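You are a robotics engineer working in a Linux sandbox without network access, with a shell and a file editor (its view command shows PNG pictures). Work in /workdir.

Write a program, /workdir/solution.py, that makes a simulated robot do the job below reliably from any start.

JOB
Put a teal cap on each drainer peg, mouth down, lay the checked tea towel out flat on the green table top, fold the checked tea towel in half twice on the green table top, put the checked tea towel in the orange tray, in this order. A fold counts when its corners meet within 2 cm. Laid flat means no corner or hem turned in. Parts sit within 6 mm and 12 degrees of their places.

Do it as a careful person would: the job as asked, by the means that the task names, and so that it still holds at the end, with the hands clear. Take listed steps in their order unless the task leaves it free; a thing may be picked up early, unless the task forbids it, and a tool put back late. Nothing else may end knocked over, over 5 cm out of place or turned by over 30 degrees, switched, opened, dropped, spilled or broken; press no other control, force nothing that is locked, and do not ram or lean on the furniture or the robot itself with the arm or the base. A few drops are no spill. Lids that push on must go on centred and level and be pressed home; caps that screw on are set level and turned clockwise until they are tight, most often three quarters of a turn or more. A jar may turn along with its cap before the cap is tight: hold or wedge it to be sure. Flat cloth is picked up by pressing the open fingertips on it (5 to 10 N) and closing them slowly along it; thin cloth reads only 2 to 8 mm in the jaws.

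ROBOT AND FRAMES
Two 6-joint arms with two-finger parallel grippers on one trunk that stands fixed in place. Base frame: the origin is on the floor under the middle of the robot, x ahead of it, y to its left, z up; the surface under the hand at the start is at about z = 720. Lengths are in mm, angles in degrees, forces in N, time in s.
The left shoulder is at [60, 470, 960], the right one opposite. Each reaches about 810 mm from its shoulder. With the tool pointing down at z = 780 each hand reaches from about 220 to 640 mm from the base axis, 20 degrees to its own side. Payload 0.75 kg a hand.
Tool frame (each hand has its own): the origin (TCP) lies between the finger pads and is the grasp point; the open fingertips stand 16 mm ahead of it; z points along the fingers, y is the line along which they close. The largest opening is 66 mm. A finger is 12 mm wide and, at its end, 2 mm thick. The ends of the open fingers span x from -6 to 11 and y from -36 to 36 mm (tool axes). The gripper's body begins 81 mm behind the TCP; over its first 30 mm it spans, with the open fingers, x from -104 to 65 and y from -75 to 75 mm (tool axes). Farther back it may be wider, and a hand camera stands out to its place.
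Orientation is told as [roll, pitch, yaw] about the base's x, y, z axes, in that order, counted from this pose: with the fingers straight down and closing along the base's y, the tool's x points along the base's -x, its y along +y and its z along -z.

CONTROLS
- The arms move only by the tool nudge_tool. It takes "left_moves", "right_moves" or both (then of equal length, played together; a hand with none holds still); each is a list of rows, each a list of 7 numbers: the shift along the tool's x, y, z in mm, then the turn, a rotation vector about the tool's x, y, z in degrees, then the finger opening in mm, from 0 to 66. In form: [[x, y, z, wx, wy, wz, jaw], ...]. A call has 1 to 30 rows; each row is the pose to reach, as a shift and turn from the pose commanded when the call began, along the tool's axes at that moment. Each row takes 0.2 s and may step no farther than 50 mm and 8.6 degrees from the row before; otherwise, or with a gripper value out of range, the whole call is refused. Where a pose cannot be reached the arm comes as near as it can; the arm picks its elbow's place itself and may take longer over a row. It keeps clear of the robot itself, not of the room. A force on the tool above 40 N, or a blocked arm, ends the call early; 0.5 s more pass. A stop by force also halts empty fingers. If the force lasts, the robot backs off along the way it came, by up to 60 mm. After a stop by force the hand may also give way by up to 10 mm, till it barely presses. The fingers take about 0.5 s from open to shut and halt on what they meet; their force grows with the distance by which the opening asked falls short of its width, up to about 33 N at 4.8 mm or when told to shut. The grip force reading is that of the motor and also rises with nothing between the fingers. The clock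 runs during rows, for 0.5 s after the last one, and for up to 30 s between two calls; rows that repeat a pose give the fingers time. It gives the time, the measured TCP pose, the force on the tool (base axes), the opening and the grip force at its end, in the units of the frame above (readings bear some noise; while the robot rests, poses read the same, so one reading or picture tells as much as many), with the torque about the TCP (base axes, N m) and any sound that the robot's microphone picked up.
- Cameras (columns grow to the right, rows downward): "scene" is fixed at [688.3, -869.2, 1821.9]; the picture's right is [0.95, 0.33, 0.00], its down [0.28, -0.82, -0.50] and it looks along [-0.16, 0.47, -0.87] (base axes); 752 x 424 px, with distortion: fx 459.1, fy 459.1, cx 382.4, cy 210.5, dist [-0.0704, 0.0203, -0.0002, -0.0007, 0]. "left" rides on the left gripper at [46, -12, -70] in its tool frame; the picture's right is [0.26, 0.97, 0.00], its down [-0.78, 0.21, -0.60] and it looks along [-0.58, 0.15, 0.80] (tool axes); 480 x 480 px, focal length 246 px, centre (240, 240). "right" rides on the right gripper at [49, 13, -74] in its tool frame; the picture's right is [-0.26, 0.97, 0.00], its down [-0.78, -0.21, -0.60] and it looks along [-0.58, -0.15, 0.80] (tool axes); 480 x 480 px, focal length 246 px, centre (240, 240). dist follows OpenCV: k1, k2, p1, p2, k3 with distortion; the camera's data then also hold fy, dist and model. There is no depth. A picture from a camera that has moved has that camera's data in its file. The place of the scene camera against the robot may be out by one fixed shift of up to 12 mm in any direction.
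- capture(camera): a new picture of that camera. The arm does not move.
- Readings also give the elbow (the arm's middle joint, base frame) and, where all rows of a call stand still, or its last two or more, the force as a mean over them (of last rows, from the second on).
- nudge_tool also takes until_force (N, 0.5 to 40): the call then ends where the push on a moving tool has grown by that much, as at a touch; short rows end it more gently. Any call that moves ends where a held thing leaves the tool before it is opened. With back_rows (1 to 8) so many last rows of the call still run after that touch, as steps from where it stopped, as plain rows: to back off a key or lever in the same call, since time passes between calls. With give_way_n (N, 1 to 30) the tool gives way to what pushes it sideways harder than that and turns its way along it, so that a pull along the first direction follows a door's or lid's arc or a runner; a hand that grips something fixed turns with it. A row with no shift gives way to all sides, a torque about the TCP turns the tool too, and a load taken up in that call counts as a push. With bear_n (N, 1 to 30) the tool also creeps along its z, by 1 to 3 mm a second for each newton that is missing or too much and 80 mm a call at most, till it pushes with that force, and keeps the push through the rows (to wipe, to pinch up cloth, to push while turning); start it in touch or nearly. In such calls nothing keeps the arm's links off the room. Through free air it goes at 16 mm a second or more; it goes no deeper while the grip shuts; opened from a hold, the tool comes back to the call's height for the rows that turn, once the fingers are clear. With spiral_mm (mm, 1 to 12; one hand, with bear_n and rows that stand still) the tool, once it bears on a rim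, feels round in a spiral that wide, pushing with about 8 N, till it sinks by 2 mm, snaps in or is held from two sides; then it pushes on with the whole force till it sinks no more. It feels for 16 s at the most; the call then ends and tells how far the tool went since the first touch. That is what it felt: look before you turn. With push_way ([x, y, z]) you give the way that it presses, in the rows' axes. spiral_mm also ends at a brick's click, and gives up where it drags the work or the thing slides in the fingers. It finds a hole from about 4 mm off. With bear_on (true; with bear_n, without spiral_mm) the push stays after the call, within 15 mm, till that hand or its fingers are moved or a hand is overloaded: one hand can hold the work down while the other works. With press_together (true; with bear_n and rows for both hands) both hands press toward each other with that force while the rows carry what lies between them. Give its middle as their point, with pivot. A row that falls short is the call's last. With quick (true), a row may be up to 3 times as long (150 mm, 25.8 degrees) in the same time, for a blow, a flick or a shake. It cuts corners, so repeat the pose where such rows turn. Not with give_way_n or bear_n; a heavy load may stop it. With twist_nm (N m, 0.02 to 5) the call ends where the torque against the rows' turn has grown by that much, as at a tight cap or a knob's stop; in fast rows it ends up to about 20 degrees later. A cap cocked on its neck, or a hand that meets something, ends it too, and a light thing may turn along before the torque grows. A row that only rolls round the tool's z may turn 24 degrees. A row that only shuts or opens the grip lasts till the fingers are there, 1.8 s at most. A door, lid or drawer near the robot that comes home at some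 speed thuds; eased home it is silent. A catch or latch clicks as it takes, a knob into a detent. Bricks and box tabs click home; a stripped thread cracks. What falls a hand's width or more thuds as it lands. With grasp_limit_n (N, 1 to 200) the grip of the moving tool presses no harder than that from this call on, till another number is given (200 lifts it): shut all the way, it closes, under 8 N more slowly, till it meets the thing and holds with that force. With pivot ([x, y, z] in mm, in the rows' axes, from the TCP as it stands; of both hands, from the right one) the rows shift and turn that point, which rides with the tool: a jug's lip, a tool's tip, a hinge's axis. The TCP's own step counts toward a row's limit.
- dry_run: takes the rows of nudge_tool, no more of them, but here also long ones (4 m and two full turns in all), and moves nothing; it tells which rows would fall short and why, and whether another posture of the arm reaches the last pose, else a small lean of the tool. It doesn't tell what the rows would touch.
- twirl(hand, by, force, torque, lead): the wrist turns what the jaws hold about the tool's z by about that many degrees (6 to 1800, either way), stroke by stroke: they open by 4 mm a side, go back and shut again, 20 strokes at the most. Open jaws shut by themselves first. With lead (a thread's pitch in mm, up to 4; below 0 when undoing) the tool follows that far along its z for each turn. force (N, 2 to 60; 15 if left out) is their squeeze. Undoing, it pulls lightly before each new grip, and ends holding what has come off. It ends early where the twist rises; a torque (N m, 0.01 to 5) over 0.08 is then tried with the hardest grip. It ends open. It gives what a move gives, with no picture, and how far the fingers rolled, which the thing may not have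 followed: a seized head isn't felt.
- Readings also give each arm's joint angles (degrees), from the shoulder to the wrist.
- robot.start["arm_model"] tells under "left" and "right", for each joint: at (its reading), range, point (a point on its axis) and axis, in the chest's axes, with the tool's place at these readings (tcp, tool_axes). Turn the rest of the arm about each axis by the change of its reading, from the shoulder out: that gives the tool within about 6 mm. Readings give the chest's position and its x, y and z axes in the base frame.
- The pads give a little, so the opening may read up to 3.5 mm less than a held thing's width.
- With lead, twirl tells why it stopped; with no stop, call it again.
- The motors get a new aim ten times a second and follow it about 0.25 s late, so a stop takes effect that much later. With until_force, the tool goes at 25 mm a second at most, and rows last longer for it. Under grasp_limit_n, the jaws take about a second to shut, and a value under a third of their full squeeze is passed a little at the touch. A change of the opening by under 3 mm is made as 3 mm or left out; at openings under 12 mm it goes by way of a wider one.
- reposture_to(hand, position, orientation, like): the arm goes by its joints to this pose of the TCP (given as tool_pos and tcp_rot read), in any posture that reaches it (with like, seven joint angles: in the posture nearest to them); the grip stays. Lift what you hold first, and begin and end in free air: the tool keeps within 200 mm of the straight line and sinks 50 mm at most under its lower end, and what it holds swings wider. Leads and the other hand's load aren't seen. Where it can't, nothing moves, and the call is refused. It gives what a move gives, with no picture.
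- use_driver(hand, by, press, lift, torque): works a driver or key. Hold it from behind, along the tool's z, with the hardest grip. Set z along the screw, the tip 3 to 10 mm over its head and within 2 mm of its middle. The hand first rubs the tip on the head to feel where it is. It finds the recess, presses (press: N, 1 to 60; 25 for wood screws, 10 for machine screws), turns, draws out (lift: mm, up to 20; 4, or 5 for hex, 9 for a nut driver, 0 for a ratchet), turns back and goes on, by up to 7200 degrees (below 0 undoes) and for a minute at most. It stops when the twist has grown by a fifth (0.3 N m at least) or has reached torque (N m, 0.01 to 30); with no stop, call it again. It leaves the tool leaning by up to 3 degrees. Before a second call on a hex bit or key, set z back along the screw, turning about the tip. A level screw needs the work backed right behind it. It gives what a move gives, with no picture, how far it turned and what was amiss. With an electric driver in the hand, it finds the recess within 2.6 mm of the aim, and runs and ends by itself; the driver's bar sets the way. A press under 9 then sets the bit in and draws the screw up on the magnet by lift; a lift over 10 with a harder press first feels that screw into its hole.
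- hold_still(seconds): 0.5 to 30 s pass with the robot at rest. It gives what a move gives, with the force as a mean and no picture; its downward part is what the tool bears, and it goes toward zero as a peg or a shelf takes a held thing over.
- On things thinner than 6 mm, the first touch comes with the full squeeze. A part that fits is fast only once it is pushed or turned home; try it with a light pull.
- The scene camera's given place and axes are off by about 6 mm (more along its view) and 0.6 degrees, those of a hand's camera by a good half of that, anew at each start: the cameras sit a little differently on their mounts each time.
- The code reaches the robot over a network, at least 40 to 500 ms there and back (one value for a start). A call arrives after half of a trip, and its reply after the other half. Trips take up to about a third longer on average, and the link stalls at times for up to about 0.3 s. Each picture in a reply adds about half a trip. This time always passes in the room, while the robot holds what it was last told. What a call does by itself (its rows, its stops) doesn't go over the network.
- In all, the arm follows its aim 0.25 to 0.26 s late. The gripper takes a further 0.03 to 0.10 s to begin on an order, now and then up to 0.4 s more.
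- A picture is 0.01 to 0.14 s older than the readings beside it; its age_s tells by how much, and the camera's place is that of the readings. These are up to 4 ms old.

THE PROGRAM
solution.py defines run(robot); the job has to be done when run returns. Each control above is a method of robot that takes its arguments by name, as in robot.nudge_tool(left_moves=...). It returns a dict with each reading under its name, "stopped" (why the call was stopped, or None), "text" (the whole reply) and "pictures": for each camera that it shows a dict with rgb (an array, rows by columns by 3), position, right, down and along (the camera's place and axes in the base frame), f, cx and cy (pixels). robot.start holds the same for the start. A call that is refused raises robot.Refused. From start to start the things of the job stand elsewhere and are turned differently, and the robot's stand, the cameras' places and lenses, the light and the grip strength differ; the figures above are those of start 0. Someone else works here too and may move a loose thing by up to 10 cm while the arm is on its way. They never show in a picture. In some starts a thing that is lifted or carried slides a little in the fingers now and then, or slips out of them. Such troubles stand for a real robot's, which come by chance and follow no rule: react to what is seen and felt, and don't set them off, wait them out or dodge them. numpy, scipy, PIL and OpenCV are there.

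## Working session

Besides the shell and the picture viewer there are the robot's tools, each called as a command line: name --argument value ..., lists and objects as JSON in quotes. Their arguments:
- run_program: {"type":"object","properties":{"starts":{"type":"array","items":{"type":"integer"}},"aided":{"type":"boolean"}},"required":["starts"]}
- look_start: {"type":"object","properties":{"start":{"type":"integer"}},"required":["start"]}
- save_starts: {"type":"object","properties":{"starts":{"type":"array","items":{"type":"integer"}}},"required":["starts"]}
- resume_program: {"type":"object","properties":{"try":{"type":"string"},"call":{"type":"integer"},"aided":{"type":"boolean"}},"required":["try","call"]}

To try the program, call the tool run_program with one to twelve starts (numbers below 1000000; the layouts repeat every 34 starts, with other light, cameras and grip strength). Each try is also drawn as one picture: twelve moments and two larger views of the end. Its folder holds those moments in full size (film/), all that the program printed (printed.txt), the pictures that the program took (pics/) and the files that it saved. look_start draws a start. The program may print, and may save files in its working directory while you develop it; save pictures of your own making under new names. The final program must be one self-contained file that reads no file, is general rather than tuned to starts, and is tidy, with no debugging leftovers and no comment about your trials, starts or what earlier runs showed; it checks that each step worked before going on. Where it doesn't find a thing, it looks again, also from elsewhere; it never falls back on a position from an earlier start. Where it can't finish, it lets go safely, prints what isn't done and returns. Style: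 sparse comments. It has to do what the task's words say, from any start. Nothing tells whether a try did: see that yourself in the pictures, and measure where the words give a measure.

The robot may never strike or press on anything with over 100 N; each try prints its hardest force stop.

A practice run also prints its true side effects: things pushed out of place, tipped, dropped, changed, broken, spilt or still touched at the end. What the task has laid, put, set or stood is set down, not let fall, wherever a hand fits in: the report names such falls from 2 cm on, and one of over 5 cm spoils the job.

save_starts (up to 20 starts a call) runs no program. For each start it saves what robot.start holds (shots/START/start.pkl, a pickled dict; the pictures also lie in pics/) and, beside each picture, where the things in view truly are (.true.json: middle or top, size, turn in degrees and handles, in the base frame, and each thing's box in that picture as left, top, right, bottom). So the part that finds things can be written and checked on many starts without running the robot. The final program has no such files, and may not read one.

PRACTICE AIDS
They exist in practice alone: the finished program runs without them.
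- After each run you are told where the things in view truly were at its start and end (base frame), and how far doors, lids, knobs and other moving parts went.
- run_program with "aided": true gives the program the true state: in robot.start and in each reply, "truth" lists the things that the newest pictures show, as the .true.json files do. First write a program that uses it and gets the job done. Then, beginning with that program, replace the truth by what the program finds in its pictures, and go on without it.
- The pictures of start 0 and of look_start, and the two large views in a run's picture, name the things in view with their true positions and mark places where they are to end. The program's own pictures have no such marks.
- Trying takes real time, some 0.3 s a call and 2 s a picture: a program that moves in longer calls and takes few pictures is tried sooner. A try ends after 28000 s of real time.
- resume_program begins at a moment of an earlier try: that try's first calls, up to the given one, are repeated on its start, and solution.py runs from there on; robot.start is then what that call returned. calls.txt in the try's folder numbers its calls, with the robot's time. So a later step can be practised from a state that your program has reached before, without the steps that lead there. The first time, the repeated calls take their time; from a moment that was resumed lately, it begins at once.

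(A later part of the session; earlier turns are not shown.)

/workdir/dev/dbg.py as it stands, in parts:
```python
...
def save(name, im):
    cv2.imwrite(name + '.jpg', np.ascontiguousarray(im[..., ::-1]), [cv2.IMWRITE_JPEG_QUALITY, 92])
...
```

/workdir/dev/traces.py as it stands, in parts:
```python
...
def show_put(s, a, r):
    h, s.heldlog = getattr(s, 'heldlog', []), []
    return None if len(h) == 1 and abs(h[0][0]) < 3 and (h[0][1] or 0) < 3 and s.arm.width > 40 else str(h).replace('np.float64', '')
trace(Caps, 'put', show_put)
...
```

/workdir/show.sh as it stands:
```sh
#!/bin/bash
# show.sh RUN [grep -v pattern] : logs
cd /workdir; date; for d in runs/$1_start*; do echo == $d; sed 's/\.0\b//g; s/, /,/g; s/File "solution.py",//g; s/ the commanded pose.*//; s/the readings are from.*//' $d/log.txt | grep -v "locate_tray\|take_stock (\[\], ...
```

run_program --starts '[1,2,3,4,5,6,7,8,9,10,11,15]' --aided true

```text
start 1: the program ran to its end; ended at 412 s after 220 calls; force stops 0; side effects: none; picture: runs/034_start1/film.png
truly, at the start (base frame, mm): teal bottle cap middle [285.0, -468.0, 734.0], turned -90.0 degrees; teal bottle cap middle [275.0, -409.0, 734.0], turned -40.0 degrees; teal bottle cap middle [285.0, -350.0, 734.0], turned 10.0 degrees; teal bottle cap middle [275.0, -291.0, 734.0], turned 60.0 degrees; teal bottle cap middle [285.0, -232.0, 734.0], turned 110.0 degrees; checked tea towel middle [418.0, 239.0, 720.0], its own corners [[165.0, 168.0, 673.0], [573.0, 13.0, 722.0], [690.0, 307.0, 721.0], [254.0, 462.0, 721.0]], 100% lying open; orange tray top [563.0, -350.0, 724.0], turned 0.0 degrees; cap drainer middle [370.0, -350.0, 746.0], turned 0.0 degrees; draining board middle [328.0, -350.0, 724.0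], turned 0.0 degrees; orange tray middle [563.0, -350.0, 735.0], turned 0.0 degrees; folded yellow t-shirt middle [421.0, -638.0, 751.0], turned -89.0 degrees; folded yellow t-shirt middle [419.0, -635.0, 730.0], turned -91.0 degrees
truly, at the end (base frame, mm): teal bottle cap middle [285.0, -468.0, 734.0], turned -90.0 degrees; teal bottle cap middle [275.0, -409.0, 734.0], turned -40.0 degrees; teal bottle cap middle [285.0, -350.0, 734.0], turned 10.0 degrees; teal bottle cap middle [275.0, -291.0, 734.0], turned 60.0 degrees; teal bottle cap middle [285.0, -232.0, 734.0], turned 110.0 degrees; checked tea towel middle [565.0, -453.0, 736.0], its own corners [[475.0, -348.0, 727.0], [596.0, -388.0, 727.0], [469.0, -374.0, 726.0], [476.0, -349.0, 725.0]], 25% lying open; orange tray top [563.0, -350.0, 724.0], turned 0.0 degrees; cap drainer middle [370.0, -350.0, 746.0], turned 0.0 degrees; draining board middle [328.0, -350.0, 724.0], turned 0.0 degrees; folded yellow t-shirt middle [421.0, -638.0, 751.0], turned -89.0 degrees; folded yellow t-shirt middle [419.0, -635.0, 730.0], turned -91.0 degrees; orange tray middle [563.0, -350.0, 735.0], turned 0.0 degrees

start 2: the program ran to its end; ended at 251 s after 159 calls; force stops 0; side effects: none; picture: runs/034_start2/film.png
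truly, at the start (base frame, mm): teal bottle cap middle [285.0, -468.0, 734.0], turned -90.0 degrees; teal bottle cap middle [275.0, -409.0, 734.0], turned -40.0 degrees; teal bottle cap middle [285.0, -350.0, 734.0], turned 10.0 degrees; teal bottle cap middle [275.0, -291.0, 734.0], turned 60.0 degrees; teal bottle cap middle [285.0, -232.0, 734.0], turned 110.0 degrees; checked tea towel middle [403.0, 267.0, 720.0], its own corners [[173.0, 186.0, 658.0], [566.0, 47.0, 722.0], [672.0, 346.0, 721.0], [231.0, 474.0, 698.0]], 100% lying open; green table top top [498.0, -150.0, 720.0], turned -90.0 degrees; orange tray top [563.0, -350.0, 724.0], turned 0.0 degrees; cap drainer middle [370.0, -350.0, 746.0], turned 0.0 degrees; draining board middle [328.0, -350.0, 724.0], turned 0.0 degrees; orange tray middle [563.0, -350.0, 735.0], turned 0.0 degrees; folded yellow t-shirt middle [421.0, -638.0, 751.0], turned -89.0 degrees; folded yellow t-shirt middle [419.0, -635.0, 730.0], turned -91.0 degrees
truly, at the end (base frame, mm): teal bottle cap middle [285.0, -468.0, 734.0], turned -90.0 degrees; teal bottle cap middle [275.0, -409.0, 734.0], turned -40.0 degrees; teal bottle cap middle [285.0, -350.0, 734.0], turned 10.0 degrees; teal bottle cap middle [275.0, -291.0, 734.0], turned 60.0 degrees; teal bottle cap middle [285.0, -232.0, 734.0], turned 110.0 degrees; checked tea towel middle [496.0, 44.0, 722.0], its own corners [[733.0, 102.0, 723.0], [275.0, 101.0, 725.0], [275.0, 132.0, 721.0], [729.0, 102.0, 721.0]], 54% lying open; green table top top [498.0, -150.0, 720.0], turned -90.0 degrees; orange tray top [563.0, -350.0, 724.0], turned 0.0 degrees; cap drainer middle [370.0, -350.0, 746.0], turned 0.0 degrees; draining board middle [328.0, -350.0,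 724.0], turned 0.0 degrees; orange tray middle [563.0, -350.0, 735.0], turned 0.0 degrees

start 3: the program ran to its end; ended at 388 s after 204 calls; force stops 0; side effects: none; picture: runs/034_start3/film.png
truly, at the start (base frame, mm): teal bottle cap middle [285.0, -468.0, 734.0], turned -90.0 degrees; teal bottle cap middle [275.0, -409.0, 734.0], turned -40.0 degrees; teal bottle cap middle [285.0, -350.0, 734.0], turned 10.0 degrees; teal bottle cap middle [275.0, -291.0, 734.0], turned 60.0 degrees; teal bottle cap middle [285.0, -232.0, 734.0], turned 110.0 degrees; checked tea towel middle [449.0, 200.0, 721.0], its own corners [[204.0, 46.0, 721.0], [667.0, 34.0, 722.0], [687.0, 349.0, 721.0], [224.0, 362.0, 721.0]], 100% lying open; green table top top [498.0, -150.0, 720.0], turned -90.0 degrees; orange tray top [563.0, -350.0, 724.0], turned 0.0 degrees; cap drainer middle [370.0, -350.0, 746.0], turned 0.0 degrees; draining board middle [328.0, -350.0, 724.0], turned 0.0 degrees; orange tray middle [563.0, -350.0, 735.0], turned 0.0 degrees; folded yellow t-shirt middle [421.0, -638.0, 751.0], turned -89.0 degrees; folded yellow t-shirt middle [419.0, -635.0, 730.0], turned -91.0 degrees
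truly, at the end (base frame, mm): teal bottle cap middle [285.0, -468.0, 734.0], turned -90.0 degrees; teal bottle cap middle [275.0, -409.0, 734.0], turned -40.0 degrees; teal bottle cap middle [285.0, -350.0, 734.0], turned 10.0 degrees; teal bottle cap middle [275.0, -291.0, 734.0], turned 60.0 degrees; teal bottle cap middle [285.0, -232.0, 734.0], turned 110.0 degrees; checked tea towel middle [561.0, -377.0, 729.0], its own corners [[482.0, -266.0, 727.0], [515.0, -301.0, 727.0], [484.0, -272.0, 735.0], [482.0, -267.0, 725.0]], 27% lying open; green table top top [498.0, -150.0, 720.0], turned -90.0 degrees; orange tray top [563.0, -350.0, 724.0], turned 0.0 degrees; cap drainer middle [370.0, -350.0, 746.0], turned 0.0 degrees; draining board middle [328.0, -350.0, 724.0], turned 0.0 degrees; folded yellow t-shirt middle [421.0, -638.0, 751.0], turned -89.0 degrees; folded yellow t-shirt middle [419.0, -635.0, 730.0], turned -91.0 degrees; orange tray middle [563.0, -350.0, 735.0], turned 0.0 degrees

start 4: the program ran to its end; ended at 372 s after 188 calls; force stops 0; side effects: tea towel is still touched; picture: runs/034_start4/film.png
truly, at the start (base frame, mm): teal bottle cap middle [285.0, -468.0, 734.0], turned -90.0 degrees; teal bottle cap middle [275.0, -409.0, 734.0], turned -40.0 degrees; teal bottle cap middle [285.0, -350.0, 734.0], turned 10.0 degrees; teal bottle cap middle [275.0, -291.0, 734.0], turned 60.0 degrees; teal bottle cap middle [285.0, -232.0, 734.0], turned 110.0 degrees; checked tea towel middle [380.0, 229.0, 718.0], its own corners [[182.0, 112.0, 643.0], [569.0, 32.0, 722.0], [635.0, 342.0, 721.0], [182.0, 421.0, 712.0]], 97% lying open; green table top top [498.0, -150.0, 720.0], turned -90.0 degrees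; orange tray top [563.0, -350.0, 724.0], turned 0.0 degrees; cap drainer middle [370.0, -350.0, 746.0], turned 0.0 degrees; draining board middle [328.0, -350.0, 724.0], turned 0.0 degrees; orange tray middle [563.0, -350.0, 735.0], turned 0.0 degrees; folded yellow t-shirt middle [421.0, -638.0, 751.0], turned -89.0 degrees; folded yellow t-shirt middle [419.0, -635.0, 730.0], turned -91.0 degrees
truly, at the end (base frame, mm): teal bottle cap middle [285.0, -468.0, 734.0], turned -90.0 degrees; teal bottle cap middle [275.0, -409.0, 734.0], turned -40.0 degrees; teal bottle cap middle [285.0, -350.0, 734.0], turned 10.0 degrees; teal bottle cap middle [275.0, -291.0, 734.0], turned 60.0 degrees; teal bottle cap middle [285.0, -232.0, 734.0], turned 110.0 degrees; checked tea towel middle [498.0, 73.0, 733.0], its own corners [[742.0, 108.0, 721.0], [306.0, 174.0, 816.0], [274.0, 156.0, 724.0], [729.0, 110.0, 721.0]], 50% lying open; green table top top [498.0, -150.0, 720.0], turned -90.0 degrees; orange tray top [563.0, -350.0, 724.0], turned 0.0 degrees; cap drainer middle [370.0, -350.0, 746.0], turned 0.0 degrees; draining board middle [328.0, -350.0, 724.0], turned 0.0 degrees; orange tray middle [563.0, -350.0, 735.0], turned 0.0 degrees

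start 5: the program ran to its end; ended at 431 s after 212 calls; force stops 0; side effects: none; picture: runs/034_start5/film.png
truly, at the start (base frame, mm): teal bottle cap middle [335.0, -518.0, 734.0], turned -90.0 degrees; teal bottle cap middle [325.0, -459.0, 734.0], turned -40.0 degrees; teal bottle cap middle [335.0, -400.0, 734.0], turned 10.0 degrees; teal bottle cap middle [325.0, -341.0, 734.0], turned 60.0 degrees; teal bottle cap middle [335.0, -282.0, 734.0], turned 110.0 degrees; checked tea towel middle [502.0, 169.0, 721.0], its own corners [[249.0, 29.0, 721.0], [710.0, -9.0, 722.0], [748.0, 305.0, 721.0], [286.0, 343.0, 721.0]], 100% lying open; green table top top [548.0, -200.0, 720.0], turned -90.0 degrees; orange tray top [613.0, -400.0, 724.0], turned 0.0 degrees; cap drainer middle [420.0, -400.0, 746.0], turned 0.0 degrees; draining board middle [378.0, -400.0, 724.0], turned 0.0 degrees; folded yellow t-shirt middle [471.0, -688.0, 751.0], turned -89.0 degrees; folded yellow t-shirt middle [469.0, -685.0, 730.0], turned -91.0 degrees; orange tray middle [613.0, -400.0, 735.0], turned 0.0 degrees
truly, at the end (base frame, mm): teal bottle cap middle [335.0, -518.0, 734.0], turned -90.0 degrees; teal bottle cap middle [325.0, -459.0, 734.0], turned -40.0 degrees; teal bottle cap middle [335.0, -400.0, 734.0], turned 10.0 degrees; teal bottle cap middle [325.0, -341.0, 734.0], turned 60.0 degrees; teal bottle cap middle [335.0, -282.0, 734.0], turned 110.0 degrees; checked tea towel middle [505.0, 7.0, 722.0], its own corners [[751.0, 55.0, 721.0], [295.0, 103.0, 723.0], [282.0, 104.0, 721.0], [739.0, 55.0, 721.0]], 53% lying open; green table top top [548.0, -200.0, 720.0], turned -90.0 degrees; orange tray top [613.0, -400.0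, 724.0], turned 0.0 degrees; draining board middle [378.0, -400.0, 724.0], turned 0.0 degrees; cap drainer middle [420.0, -400.0, 746.0], turned 0.0 degrees; orange tray middle [613.0, -400.0, 735.0], turned 0.0 degrees

start 6: the program ran to its end; ended at 352 s after 210 calls; force stops 0; side effects: none; picture: runs/034_start6/film.png
truly, at the start (base frame, mm): teal bottle cap middle [335.0, -518.0, 734.0], turned -90.0 degrees; teal bottle cap middle [325.0, -459.0, 734.0], turned -40.0 degrees; teal bottle cap middle [335.0, -400.0, 734.0], turned 10.0 degrees; teal bottle cap middle [325.0, -341.0, 734.0], turned 60.0 degrees; teal bottle cap middle [335.0, -282.0, 734.0], turned 110.0 degrees; checked tea towel middle [449.0, 215.0, 719.0], its own corners [[224.0, 144.0, 651.0], [604.0, -11.0, 722.0], [721.0, 284.0, 721.0], [285.0, 425.0, 694.0]], 100% lying open; orange tray top [613.0, -400.0, 724.0], turned 0.0 degrees; cap drainer middle [420.0, -400.0, 746.0], turned 0.0 degrees; draining board middle [378.0, -400.0, 724.0], turned 0.0 degrees; folded yellow t-shirt middle [471.0, -688.0, 751.0], turned -89.0 degrees; folded yellow t-shirt middle [469.0, -685.0, 730.0], turned -91.0 degrees; orange tray middle [613.0, -400.0, 735.0], turned 0.0 degrees
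truly, at the end (base frame, mm): teal bottle cap middle [335.0, -518.0, 734.0], turned -90.0 degrees; teal bottle cap middle [325.0, -459.0, 734.0], turned -40.0 degrees; teal bottle cap middle [335.0, -400.0, 734.0], turned 10.0 degrees; teal bottle cap middle [325.0, -341.0, 734.0], turned 60.0 degrees; teal bottle cap middle [335.0, -282.0, 734.0], turned 110.0 degrees; checked tea towel middle [503.0, 11.0, 722.0], its own corners [[751.0, 44.0, 721.0], [299.0, 117.0, 724.0], [285.0, 119.0, 721.0], [739.0, 46.0, 721.0]], 53% lying open; green table top top [548.0, -200.0, 720.0], turned -90.0 degrees; orange tray top [613.0, -400.0, 724.0], turned 0.0 degrees; draining board middle [378.0, -400.0, 724.0], turned 0.0 degrees; cap drainer middle [420.0, -400.0, 746.0], turned 0.0 degrees; orange tray middle [613.0, -400.0, 735.0], turned 0.0 degrees

start 7: the program ran to its end; ended at 423 s after 235 calls; force stops 0; side effects: none; picture: runs/034_start7/film.png
truly, at the start (base frame, mm): teal bottle cap middle [285.0, -468.0, 734.0], turned -90.0 degrees; teal bottle cap middle [275.0, -409.0, 734.0], turned -40.0 degrees; teal bottle cap middle [285.0, -350.0, 734.0], turned 10.0 degrees; teal bottle cap middle [275.0, -291.0, 734.0], turned 60.0 degrees; teal bottle cap middle [285.0, -232.0, 734.0], turned 110.0 degrees; checked tea towel middle [381.0, 223.0, 718.0], its own corners [[182.0, 94.0, 650.0], [579.0, 36.0, 722.0], [630.0, 348.0, 721.0], [179.0, 406.0, 704.0]], 98% lying open; green table top top [498.0, -150.0, 720.0], turned -90.0 degrees; orange tray top [563.0, -350.0, 724.0], turned 0.0 degrees; cap drainer middle [370.0, -350.0, 746.0], turned 0.0 degrees; draining board middle [328.0, -350.0, 724.0], turned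 0.0 degrees; folded yellow t-shirt middle [421.0, -638.0, 751.0], turned -89.0 degrees; orange tray middle [563.0, -350.0, 735.0], turned 0.0 degrees; folded yellow t-shirt middle [419.0, -635.0, 730.0], turned -91.0 degrees
truly, at the end (base frame, mm): teal bottle cap middle [285.0, -468.0, 734.0], turned -90.0 degrees; teal bottle cap middle [275.0, -409.0, 734.0], turned -40.0 degrees; teal bottle cap middle [285.0, -350.0, 734.0], turned 10.0 degrees; teal bottle cap middle [275.0, -291.0, 734.0], turned 60.0 degrees; teal bottle cap middle [285.0, -232.0, 734.0], turned 110.0 degrees; checked tea towel middle [564.0, -457.0, 737.0], its own corners [[481.0, -352.0, 727.0], [588.0, -388.0, 727.0], [464.0, -379.0, 725.0], [481.0, -352.0, 725.0]], 25% lying open; green table top top [498.0, -150.0, 720.0], turned -90.0 degrees; orange tray top [563.0, -350.0, 724.0], turned 0.0 degrees; cap drainer middle [370.0, -350.0, 746.0], turned 0.0 degrees; draining board middle [328.0, -350.0, 724.0], turned 0.0 degrees; folded yellow t-shirt middle [421.0, -638.0, 751.0], turned -89.0 degrees; folded yellow t-shirt middle [419.0, -635.0, 730.0], turned -91.0 degrees; orange tray middle [563.0, -350.0, 735.0], turned 0.0 degrees

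start 8: the program ran to its end; ended at 408 s after 211 calls; force stops 0; side effects: none; picture: runs/034_start8/film.png
truly, at the start (base frame, mm): teal bottle cap middle [285.0, -468.0, 734.0], turned -90.0 degrees; teal bottle cap middle [275.0, -409.0, 734.0], turned -40.0 degrees; teal bottle cap middle [285.0, -350.0, 734.0], turned 10.0 degrees; teal bottle cap middle [275.0, -291.0, 734.0], turned 60.0 degrees; teal bottle cap middle [285.0, -232.0, 734.0], turned 110.0 degrees; checked tea towel middle [459.0, 216.0, 721.0], its own corners [[205.0, 77.0, 721.0], [666.0, 37.0, 722.0], [705.0, 351.0, 721.0], [244.0, 391.0, 721.0]], 100% lying open; green table top top [498.0, -150.0, 720.0], turned -90.0 degrees; orange tray top [563.0, -350.0, 724.0], turned 0.0 degrees; cap drainer middle [370.0, -350.0, 746.0], turned 0.0 degrees; draining board middle [328.0, -350.0, 724.0], turned 0.0 degrees; orange tray middle [563.0, -350.0, 735.0], turned 0.0 degrees; folded yellow t-shirt middle [421.0, -638.0, 751.0], turned -89.0 degrees; folded yellow t-shirt middle [419.0, -635.0, 730.0], turned -91.0 degrees
truly, at the end (base frame, mm): teal bottle cap middle [285.0, -468.0, 734.0], turned -90.0 degrees; teal bottle cap middle [275.0, -409.0, 734.0], turned -40.0 degrees; teal bottle cap middle [285.0, -350.0, 734.0], turned 10.0 degrees; teal bottle cap middle [275.0, -291.0, 734.0], turned 60.0 degrees; teal bottle cap middle [285.0, -232.0, 734.0], turned 110.0 degrees; checked tea towel middle [560.0, -369.0, 728.0], its own corners [[493.0, -256.0, 727.0], [481.0, -268.0, 725.0], [475.0, -267.0, 725.0], [494.0, -258.0, 725.0]], 28% lying open; green table top top [498.0, -150.0, 720.0], turned -90.0 degrees; orange tray top [563.0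, -350.0, 724.0], turned 0.0 degrees; cap drainer middle [370.0, -350.0, 746.0], turned 0.0 degrees; draining board middle [328.0, -350.0, 724.0], turned 0.0 degrees; folded yellow t-shirt middle [421.0, -638.0, 751.0], turned -89.0 degrees; folded yellow t-shirt middle [419.0, -635.0, 730.0], turned -91.0 degrees; orange tray middle [563.0, -350.0, 735.0], turned 0.0 degrees

start 9: the program ran to its end; ended at 283 s after 173 calls; force stops 0; side effects: none; picture: runs/034_start9/film.png
truly, at the start (base frame, mm): teal bottle cap middle [285.0, -468.0, 734.0], turned -90.0 degrees; teal bottle cap middle [275.0, -409.0, 734.0], turned -40.0 degrees; teal bottle cap middle [285.0, -350.0, 734.0], turned 10.0 degrees; teal bottle cap middle [275.0, -291.0, 734.0], turned 60.0 degrees; teal bottle cap middle [285.0, -232.0, 734.0], turned 110.0 degrees; checked tea towel middle [445.0, 199.0, 721.0], its own corners [[191.0, 60.0, 721.0], [652.0, 20.0, 722.0], [691.0, 334.0, 721.0], [230.0, 374.0, 721.0]], 100% lying open; green table top top [498.0, -150.0, 720.0], turned -90.0 degrees; orange tray top [563.0, -350.0, 724.0], turned 0.0 degrees; cap drainer middle [370.0, -350.0, 746.0], turned 0.0 degrees; draining board middle [328.0, -350.0, 724.0], turned 0.0 degrees; orange tray middle [563.0, -350.0, 735.0], turned 0.0 degrees; folded yellow t-shirt middle [421.0, -638.0, 751.0], turned -89.0 degrees; folded yellow t-shirt middle [419.0, -635.0, 730.0], turned -91.0 degrees
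truly, at the end (base frame, mm): teal bottle cap middle [285.0, -468.0, 734.0], turned -90.0 degrees; teal bottle cap middle [275.0, -409.0, 734.0], turned -40.0 degrees; teal bottle cap middle [285.0, -350.0, 734.0], turned 10.0 degrees; teal bottle cap middle [275.0, -291.0, 734.0], turned 60.0 degrees; teal bottle cap middle [285.0, -232.0, 734.0], turned 110.0 degrees; checked tea towel middle [502.0, 61.0, 722.0], its own corners [[751.0, 92.0, 721.0], [296.0, 166.0, 723.0], [285.0, 169.0, 721.0], [739.0, 96.0, 721.0]], 53% lying open; green table top top [498.0, -150.0, 720.0], turned -90.0 degrees; orange tray top [563.0, -350.0, 724.0], turned 0.0 degrees; cap drainer middle [370.0, -350.0, 746.0], turned 0.0 degrees; draining board middle [328.0, -350.0, 724.0], turned 0.0 degrees; orange tray middle [563.0, -350.0, 735.0], turned 0.0 degrees

start 10: the program ran to its end; ended at 324 s after 199 calls; force stops 0; side effects: none; picture: runs/034_start10/film.png
truly, at the start (base frame, mm): teal bottle cap middle [335.0, -518.0, 734.0], turned -90.0 degrees; teal bottle cap middle [325.0, -459.0, 734.0], turned -40.0 degrees; teal bottle cap middle [335.0, -400.0, 734.0], turned 10.0 degrees; teal bottle cap middle [325.0, -341.0, 734.0], turned 60.0 degrees; teal bottle cap middle [335.0, -282.0, 734.0], turned 110.0 degrees; checked tea towel middle [441.0, 204.0, 719.0], its own corners [[227.0, 19.0, 700.0], [678.0, 68.0, 722.0], [656.0, 384.0, 721.0], [234.0, 333.0, 673.0]], 100% lying open; green table top top [548.0, -200.0, 720.0], turned -90.0 degrees; orange tray top [613.0, -400.0, 724.0], turned 0.0 degrees; cap drainer middle [420.0, -400.0, 746.0], turned 0.0 degrees; draining board middle [378.0, -400.0, 724.0], turned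 0.0 degrees; folded yellow t-shirt middle [471.0, -688.0, 751.0], turned -89.0 degrees; orange tray middle [613.0, -400.0, 735.0], turned 0.0 degrees; folded yellow t-shirt middle [469.0, -685.0, 730.0], turned -91.0 degrees
truly, at the end (base frame, mm): teal bottle cap middle [335.0, -518.0, 734.0], turned -90.0 degrees; teal bottle cap middle [325.0, -459.0, 734.0], turned -40.0 degrees; teal bottle cap middle [335.0, -400.0, 734.0], turned 10.0 degrees; teal bottle cap middle [325.0, -341.0, 734.0], turned 60.0 degrees; teal bottle cap middle [335.0, -282.0, 734.0], turned 110.0 degrees; checked tea towel middle [607.0, -423.0, 728.0], its own corners [[526.0, -314.0, 727.0], [543.0, -318.0, 728.0], [518.0, -322.0, 729.0], [526.0, -315.0, 725.0]], 27% lying open; orange tray top [613.0, -400.0, 724.0], turned 0.0 degrees; draining board middle [378.0, -400.0, 724.0], turned 0.0 degrees; cap drainer middle [420.0, -400.0, 746.0], turned 0.0 degrees; orange tray middle [613.0, -400.0, 735.0], turned 0.0 degrees; folded yellow t-shirt middle [471.0, -688.0, 751.0], turned -89.0 degrees; folded yellow t-shirt middle [469.0, -685.0, 730.0], turned -91.0 degrees

start 11: the program ran to its end; ended at 395 s after 187 calls; force stops 0; side effects: none; picture: runs/034_start11/film.png
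truly, at the start (base frame, mm): teal bottle cap middle [335.0, -518.0, 734.0], turned -90.0 degrees; teal bottle cap middle [325.0, -459.0, 734.0], turned -40.0 degrees; teal bottle cap middle [335.0, -400.0, 734.0], turned 10.0 degrees; teal bottle cap middle [325.0, -341.0, 734.0], turned 60.0 degrees; teal bottle cap middle [335.0, -282.0, 734.0], turned 110.0 degrees; checked tea towel middle [497.0, 168.0, 721.0], its own corners [[245.0, 26.0, 721.0], [706.0, -8.0, 722.0], [741.0, 306.0, 721.0], [280.0, 340.0, 721.0]], 100% lying open; green table top top [548.0, -200.0, 720.0], turned -90.0 degrees; orange tray top [613.0, -400.0, 724.0], turned 0.0 degrees; draining board middle [378.0, -400.0, 724.0], turned 0.0 degrees; cap drainer middle [420.0, -400.0, 746.0], turned 0.0 degrees; folded yellow t-shirt middle [471.0, -688.0, 751.0], turned -89.0 degrees
truly, at the end (base frame, mm): teal bottle cap middle [335.0, -518.0, 734.0], turned -90.0 degrees; teal bottle cap middle [325.0, -459.0, 734.0], turned -40.0 degrees; teal bottle cap middle [335.0, -400.0, 734.0], turned 10.0 degrees; teal bottle cap middle [325.0, -341.0, 734.0], turned 60.0 degrees; teal bottle cap middle [335.0, -282.0, 734.0], turned 110.0 degrees; checked tea towel middle [618.0, -500.0, 736.0], its own corners [[529.0, -393.0, 727.0], [652.0, -441.0, 727.0], [521.0, -418.0, 728.0], [531.0, -393.0, 725.0]], 25% lying open; green table top top [548.0, -200.0, 720.0], turned -90.0 degrees; orange tray top [613.0, -400.0, 724.0], turned 0.0 degrees; draining board middle [378.0, -400.0, 724.0], turned 0.0 degrees; cap drainer middle [420.0, -400.0, 746.0], turned 0.0 degrees; orange tray middle [613.0, -400.0, 735.0], turned 0.0 degrees; folded yellow t-shirt middle [471.0, -688.0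, 751.0], turned -89.0 degrees; folded yellow t-shirt middle [469.0, -685.0, 730.0], turned -91.0 degrees

start 15: the program ran to its end; ended at 387 s after 201 calls; force stops 0; side effects: none; picture: runs/034_start15/film.png
truly, at the start (base frame, mm): teal bottle cap middle [285.0, -468.0, 734.0], turned -90.0 degrees; teal bottle cap middle [275.0, -409.0, 734.0], turned -40.0 degrees; teal bottle cap middle [285.0, -350.0, 734.0], turned 10.0 degrees; teal bottle cap middle [275.0, -291.0, 734.0], turned 60.0 degrees; teal bottle cap middle [285.0, -232.0, 734.0], turned 110.0 degrees; checked tea towel middle [468.0, 193.0, 721.0], its own corners [[240.0, 15.0, 721.0], [701.0, 50.0, 722.0], [689.0, 366.0, 721.0], [228.0, 331.0, 721.0]], 100% lying open; green table top top [498.0, -150.0, 720.0], turned -90.0 degrees; orange tray top [563.0, -350.0, 724.0], turned 0.0 degrees; cap drainer middle [370.0, -350.0, 746.0], turned 0.0 degrees; draining board middle [328.0, -350.0, 724.0], turned 0.0 degrees; folded yellow t-shirt middle [421.0, -638.0, 751.0], turned -89.0 degrees; folded yellow t-shirt middle [419.0, -635.0, 730.0], turned -91.0 degrees; orange tray middle [563.0, -350.0, 735.0], turned 0.0 degrees
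truly, at the end (base frame, mm): teal bottle cap middle [285.0, -468.0, 734.0], turned -90.0 degrees; teal bottle cap middle [275.0, -409.0, 734.0], turned -40.0 degrees; teal bottle cap middle [285.0, -350.0, 734.0], turned 10.0 degrees; teal bottle cap middle [275.0, -291.0, 734.0], turned 60.0 degrees; teal bottle cap middle [285.0, -232.0, 734.0], turned 110.0 degrees; checked tea towel middle [567.0, -428.0, 737.0], its own corners [[479.0, -317.0, 727.0], [616.0, -360.0, 727.0], [473.0, -338.0, 725.0], [479.0, -317.0, 725.0]], 27% lying open; orange tray top [563.0, -350.0, 724.0], turned 0.0 degrees; cap drainer middle [370.0, -350.0, 746.0], turned 0.0 degrees; draining board middle [328.0, -350.0, 724.0], turned 0.0 degrees; folded yellow t-shirt middle [421.0, -638.0, 751.0], turned -89.0 degrees; folded yellow t-shirt middle [419.0, -635.0, 730.0], turned -91.0 degrees; orange tray middle [563.0, -350.0, 735.0], turned 0.0 degrees; door lever middle [139.0, 772.0, 1021.0], turned to -0.0 degrees (shut 0.0, open 40.0)
truly, parts that move: door lever turns from 0 (shut) to 40 (open) degrees: -0 at the start, -0 to -0 on the way, -0 at the end
```

```bash
cd /workdir && ./show.sh 034 "hover\|floor\|clamp\|pinch\|  f \|inspect flat\|smooth\|held thing\|  up \|span" | sed 's/np.float64//g' | cut -c1-150 | awk '!(/inspect strip/ && s) {print} /inspect strip/ {s=1} /^==/ {s=0}'
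```

```text
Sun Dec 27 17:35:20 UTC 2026
== runs/034_start1
VARIANT {}
  curl [[23,0,0,9,2.5]] hem x [297,327] corner moved [1,15] z 1
91 inspect strip [468,122,4] 89 top 16 gaps [-1,-1] [0,30] len 460
  TRY 0 near [2,0] bend [2,-166] [3,-30] z [8 4]
    one [[6,-10],[1,-33]] tip [31,-18] hem [30,1] z [22  7] 1.9
    lifted [46 27]
    crease [32,-2] 2.2
    far [520,101] err [-1,1] guess err [-2,17] end [-3,-146]
    pre [[-10,-7],[-44,-121],[-2,-1],[0,0]] [40  3  1  3] turn 0 fine [-2,2] was [-1,1]
    down [[-11,-7],[-44,-121],[-2,-2],[0,-1]] [16  3  1  3] [[1,1,-1,-2,1.9],[-1,-1,-2,3,2.2]]
    LAID [[-11,7],[-42,-112],[-6,10],[-4,10]] [4 3 1 3] [[-2,2,-6,-4,14.6],[-1,-2,-6,-5,14.9]]
185 inspect at [501,82,3] [[13,31,0],[-30,-89,0],[6,28,1],[11,31,-2]] open 0.28 top 33 max 127
198 inspect at [474,162,3] [[-28,16,0],[83,-41,0],[-27,10,1],[-27,14,-2]] open 0.28 top 32 max 125
END 411.8 at [504,-365,6] [[-29,17,1],[92,-23,1],[-35,-9,0],[-28,16,-1]] open 0.25 top 48 max 128
== runs/034_start10
VARIANT {'low': 1,'depth': 17}
  curl [[23,-4,1,15,6.1]] hem x [297,277] corner moved [0,9] z 3
79 inspect strip [473,75,3] 89 top 16 gaps [-2,-1] [0,32] len 461
  TRY 0 near [0,0] bend [-1,-168] [2,-31] z [4 4]
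    one [[7,-4],[4,-27]] tip [30,-20] hem [30,1] z [21 11] 2.5
    lifted [43 34]
    crease [32,13] 2.1
    far [nan nan] err [nan nan] guess err [-8,8] end [nan nan]
    pre [[-2,-5],[-6,-21],[-2,-1],[0,0]] [39 27  1  3] turn -7 fine [-2,1] was [0,0]
    down [[-3,-6],[-7,-21],[-2,-1],[0,0]] [21 10  1  3] [[1,0,0,-1,2.4],[0,-1,0,3,2.1]]
    LAID [[-7,15],[-8,-4],[-7,14],[-6,15]] [5 4 1 3] [[-1,1,-6,-3,14.8],[-2,-2,-6,-3,15.1]]
167 inspect at [523,79,3] [[2,5,0],[-3,-14,1],[1,5,2],[1,4,-2]] open 0.27 top 27 max 20
180 inspect at [504,122,4] [[-4,3,0],[12,-4,0],[-6,1,2],[-2,1,-2]] open 0.27 top 27 max 20
END 323.6 at [528,-317,7] [[-2,3,0],[15,-1,1],[-10,-5,2],[-2,2,-2]] open 0.27 top 29 max 25
== runs/034_start11
VARIANT {'a': 33,'w0': 54,'slope': 36,'next': [{'low': 0},{'g': 45}]}
  curl [[24,-2,1,12,2.5]] hem x [298,269] corner moved [3,16] z 4
75 inspect strip [473,72,3] 90 top 17 gaps [2,-3] [3,32] len 461
92 change 148.5
  TRY 0 near [2,2] bend [-1,-170] [0,-31] z [4 5]
    one [[0,-7],[-3,-34]] tip [31,-17] hem [30,-1] z [18  7] 1.8
    lifted [42 29]
    crease [32,3] 2.2
    far [526,53] err [-2,1] guess err [-2,20] end [-5,-147]
    pre [[-13,-4],[-47,-122],[-1,3],[0,0]] [41  3  2  1] turn -2 fine [-3,3] was [-2,1]
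    down [[-11,-5],[-47,-122],[-1,3],[0,0]] [24  3  2  1] [[1,0,0,4,1.8],[0,0,0,6,2.2]]
    LAID [[-10,15],[-43,-112],[-5,16],[-2,12]] [4 3 2 1] [[0,2,-4,-2,14.8],[-2,1,-5,-4,15.1]]
153 inspect at [515,37,2] [[14,32,0],[-38,-91,0],[9,32,2],[16,28,-2]] open 0.29 top 33 max 134
157 change 553.5
166 inspect at [524,111,3] [[-29,15,-1],[87,-39,0],[-32,10,2],[-25,15,-2]] open 0.27 top 32 max 129
END 395.1 at [558,-411,7] [[-29,18,0],[94,-30,0],[-37,-7,1],[-27,18,-2]] open 0.25 top 47 max 133
== runs/034_start15
VARIANT {'a': 22,'force': 10,'w0': 44}
  curl [[20,-2,0,20,2.4]] hem x [296,333] corner moved [8,10] z 1
75 inspect strip [468,124,5] 90 top 16 gaps [0,-1] [0,29] len 460
  TRY 0 near [0,0] bend [-2,-166] [1,-28] z [12  4]
    one [[3,-7],[2,-30]] tip [32,-16] hem [30,1] z [22  6] 1.9
    lifted [44 28]
    crease [32,0] 2.2
    far [521,102] err [-1,-1] guess err [-3,17] end [-6,-147]
    pre [[-10,-8],[-42,-138],[-1,-1],[0,0]] [39  3  1  3] turn -3 fine [-3,1] was [-1,-1]
    down [[-12,-6],[-42,-138],[-1,-2],[0,0]] [22  3  1  3] [[-1,0,0,4,1.9],[0,1,1,5,2.2]]
    LAID [[-8,4],[-41,-136],[-1,4],[0,5]] [4 3 1 3] [[-1,1,-6,-3,14.6],[-1,0,-2,-2,15.4]]
164 inspect at [503,74,3] [[15,34,0],[-37,-102,0],[7,34,1],[14,34,-2]] open 0.28 top 36 max 147
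168 change 362.25
177 inspect at [484,168,2] [[-32,17,0],[97,-44,0],[-36,10,0],[-30,16,-2]] open 0.28 top 36 max 144
END 386.4 at [512,-333,6] [[-33,16,1],[104,-27,1],[-39,-5,-1],[-33,16,-1]] open 0.27 top 51 max 145
== runs/034_start2
VARIANT {'a': 15}
  curl [[22,-1,1,16,2.4]] hem x [293,344] corner moved [8,8] z 12
88 inspect strip [472,120,2] 89 top 17 gaps [-3,-1] [0,31] len 459
  TRY 0 near [2,2] bend [8,-168] [1,-31] z [1 4]
    one [[-3,-2],[-2,-33]] tip [29,-16] hem [30,3] z [1 5] 0
    lifted [1 5]
  TRY 1 near [3,3] bend [8,-171] [2,-31] z [1 5]
    one [[2,-11],[-1,-37]] tip [31,-17] hem [30,0] z [ 4 19] 1.6
== runs/034_start3
VARIANT {'a': 40,'g': 36}
  curl [[22,-2,2,19,2.2]] hem x [301,318] corner moved [4,12] z 14
79 inspect strip [465,124,2] 90 top 17 gaps [-5,0] [-5,21] len 460
  TRY 0 near [1,1] bend [6,-159] [7,-21] z [1 4]
    one [[3,-7],[6,-25]] tip [39,-16] hem [36,1] z [9 8] 1.9
    lifted [29 29]
    crease [32,2] 1.6
    far [nan nan] err [nan nan] guess err [-5,-8] end [nan nan]
    pre [[2,-14],[-31,-23],[-5,-1],[0,0]] [35  4  1  3] turn -1 fine [-5,3] was [0,0]
    down [[-6,-9],[-44,-33],[-5,-1],[0,-1]] [19  2  1  2] [[0,0,0,-1,1.9],[-2,1,0,3,1.9]]
    LAID [[-4,4],[-43,-23],[-9,11],[-3,12]] [6 3 1 3] [[-2,2,-5,-2,15],[-2,-1,-6,-2,14.7]]
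169 inspect at [504,128,3] [[12,10,0],[-30,-22,0],[10,2,3],[6,10,-2]] open 0.26 top 38 max 53
183 inspect at [461,173,4] [[-8,12,-1],[19,-30,-1],[-2,10,5],[-8,7,-3]] open 0.26 top 40 max 50
END 388.1 at [491,-276,8] [[-9,10,-2],[24,-24,-2],[-7,4,6],[-9,10,-4]] open 0.27 top 31 max 48
== runs/034_start4
VARIANT {'w0': 40}
  curl [[20,-4,3,20,2.2]] hem x [299,334] corner moved [3,9] z 3
90 inspect strip [464,117,2] 90 top 16 gaps [-13,0] [-12,-6] len 462
  TRY 0 near [2,2] bend [1,-150] [12,5] z [3 3]
    one [[-3,-3],[9,1]] tip [33,-7] hem [30,9] z [1 3] 0
    lifted [1 3]
  TRY 1 near [2,1] bend [1,-148] [12,4] z [1 3]
    one [[1,3],[23,-6]] tip [32,-9] hem [30,8] z [1 2] 2
    lifted [ 5 21]
  TRY 2 near [2,1] bend [1,-142] [20,-8] z [1 3]
    one [[-2,3],[25,-8]] tip [46,-15] hem [45,1] z [1 2] 2.2
    lifted [ 5 23]
TROUBLE no scoop
== runs/034_start5
VARIANT {'w0': 58}
  curl [[2,-2,1,14,2.2]] hem x [303,284] corner moved [3,9] z 1
86 inspect strip [472,73,2] 89 top 15 gaps [-13,0] [-10,-4] len 462
  TRY 0 near [-1,3] bend [2,-152] [10,3] z [1 3]
    one [[1,-5],[11,-2]] tip [32,-8] hem [30,8] z [1 3] 0
    lifted [1 3]
  TRY 1 near [-1,4] bend [3,-155] [10,3] z [1 3]
    one [[1,-6],[11,-5]] tip [32,-10] hem [30,6] z [1 3] 0
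    lifted [1 3]
  TRY 2 near [0,3] bend [1,-156] [11,2] z [1 4]
    one [[2,-3],[16,-6]] tip [46,-9] hem [45,9] z [ 1 12] 1.6
    lifted [ 3 37]
TROUBLE no scoop
== runs/034_start6
VARIANT {'slope': 36,'next': [{'low': 0},{'g': 45}]}
  curl [[21,-2,0,11,3.9]] hem x [300,284] corner moved [2,4] z 1
85 inspect strip [473,73,2] 89 top 15 gaps [-13,1] [-11,-2] len 462
  TRY 0 near [1,1] bend [4,-151] [12,1] z [1 3]
    one [[0,-1],[11,-1]] tip [31,-11] hem [30,5] z [1 3] 0
    lifted [1 3]
  TRY 1 near [1,0] bend [1,-149] [10,1] z [1 3]
    one [[-1,-1],[11,0]] tip [28,-9] hem [30,6] z [1 4] 0
    lifted [1 3]
  TRY 2 near [2,0] bend [nan nan] [11,2] z [1 3]
    one [[2,-2],[13,-6]] tip [45,-10] hem [45,7] z [ 1 11] 1.6
    lifted [ 1 36]
TROUBLE no scoop
== runs/034_start7
VARIANT {'a': (45,18)}
  curl [[21,-2,-1,13,4.2]] hem x [292,313] corner moved [5,2] z 5
  curl [[21,-2,0,11,2.7]] hem x [296,339] corner moved [1,23] z 1
106 inspect strip [470,123,4] 89 top 17 gaps [1,-1] [3,29] len 460
  TRY 0 near [-3,-1] bend [0,-165] [1,-29] z [9 4]
    one [[6,-4],[3,-30]] tip [29,-15] hem [30,1] z [25 10] 1.8
    lifted [48 31]
    crease [32,4] 2.1
    far [528,117] err [-4,9] guess err [-4,14] end [-5,-159]
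    pre [[-10,6],[-40,-105],[0,1],[0,0]] [42  3  3  1] turn -2 fine [-6,0] was [-5,9]
    down [[-11,-6],[-37,-102],[4,5],[5,3]] [25  3  3  1] [[0,0,1,4,1.8],[1,1,0,2,1.8]]
    LAID [[-11,27],[-33,-89],[0,21],[1,20]] [1 3 3 1] [[1,5,-7,-4,15.3],[-3,-1,-8,-4,15]]
200 inspect at [521,104,2] [[14,25,1],[-32,-80,1],[3,32,-1],[14,24,-1]] open 0.27 top 34 max 117
204 change 141.75
214 inspect at [480,171,2] [[-22,16,0],[76,-39,1],[-32,8,-1],[-20,16,-1]] open 0.27 top 34 max 118
END 422.5 at [504,-368,6] [[-22,16,1],[84,-20,1],[-40,-11,-1],[-22,16,-1]] open 0.25 top 60 max 124
== runs/034_start8
VARIANT {'a': 20,'w0': 40,'slope': 36,'next': [{'low': 0},{'g': 45}]}
  curl [[18,0,0,14,2.6]] hem x [304,343] corner moved [-3,12] z 1
74 inspect strip [460,128,3] 90 top 16 gaps [-6,1] [-7,17] len 461
  TRY 0 near [-3,-2] bend [6,-154] [8,-17] z [6 4]
    one [[11,-1],[15,-10]] tip [30,-13] hem [30,3] z [ 4 13] 1.7
    lifted [ 7 36]
  TRY 1 near [-4,-3] bend [1,-154] [6,-10] z [ 7 10]
    one [[7,3],[13,-9]] tip [29,-20] hem [30,-2] z [20 26] 2.3
    lifted [45 49]
    crease [32,8] 1.7
    far [522,139] err [-9,11] guess err [-4,-12] end [nan nan]
    pre [[-5,0],[-19,5],[-7,0],[0,0]] [51 42  1  3] turn -3 fine [-9,3] was [-10,10]
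    down [[-3,-7],[-17,-3],[-7,-1],[-1,0]] [31 23  1  3] [[1,1,-1,4,2.3],[0,2,2,3,1.7]]
    LAID [[-7,21],[-16,16],[-12,13],[-6,13]] [4 4 1 3] [[-2,3,-7,-4,15.1],[-1,-2,-5,-3,15.1]]
177 inspect at [515,140,3] [[4,-3,0],[-6,1,1],[4,5,1],[-2,-3,-2]] open 0.27 top 42 max 11
181 change 247.5
190 inspect at [460,187,3] [[4,4,0],[-2,-6,0],[-6,4,1],[4,-3,-2]] open 0.26 top 43 max 12
END 408.2 at [486,-262,6] [[7,6,2],[-5,-6,0],[-11,-5,0],[8,4,0]] open 0.28 top 26 max 21
== runs/034_start9
VARIANT {'a': 55,'g': 40,'next': [{'g': 55},{'low': 0,'slope': 36}]}
  curl [[22,-2,1,16,2.2]] hem x [296,304] corner moved [12,2] z 1
74 inspect strip [475,123,2] 89 top 16 gaps [-13,3] [-12,-1] len 461
  TRY 0 near [-1,2] bend [2,-155] [12,0] z [1 3]
    one [[2,-2],[13,-4]] tip [42,-12] hem [40,4] z [1 3] 0
    lifted [1 3]
  TRY 1 near [-1,1] bend [2,-155] [12,0] z [1 3]
    one [[3,-2],[15,-3]] tip [57,-10] hem [55,6] z [1 3] 0
    lifted [1 3]
  TRY 2 near [-1,2] bend [0,-156] [12,-1] z [1 3]
    one [[1,-3],[14,-5]] tip [57,-13] hem [55,3] z [1 3] 0
    lifted [1 3]
TROUBLE no scoop
```

```bash
cd /workdir && python3 - <<'E'
from PIL import Image
S=[1,3,4,5,8,10,11]
im=Image.new('RGB',(6*240,240*len(S)))
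for k,s in enumerate(S):
    a=Image.open('runs/034_start%d/strip.jpg'%s); im.paste(a.crop((0,0,6*240,240)),(0,240*k))
im.save('v/m.png')
E
```

```text
(no output)
```

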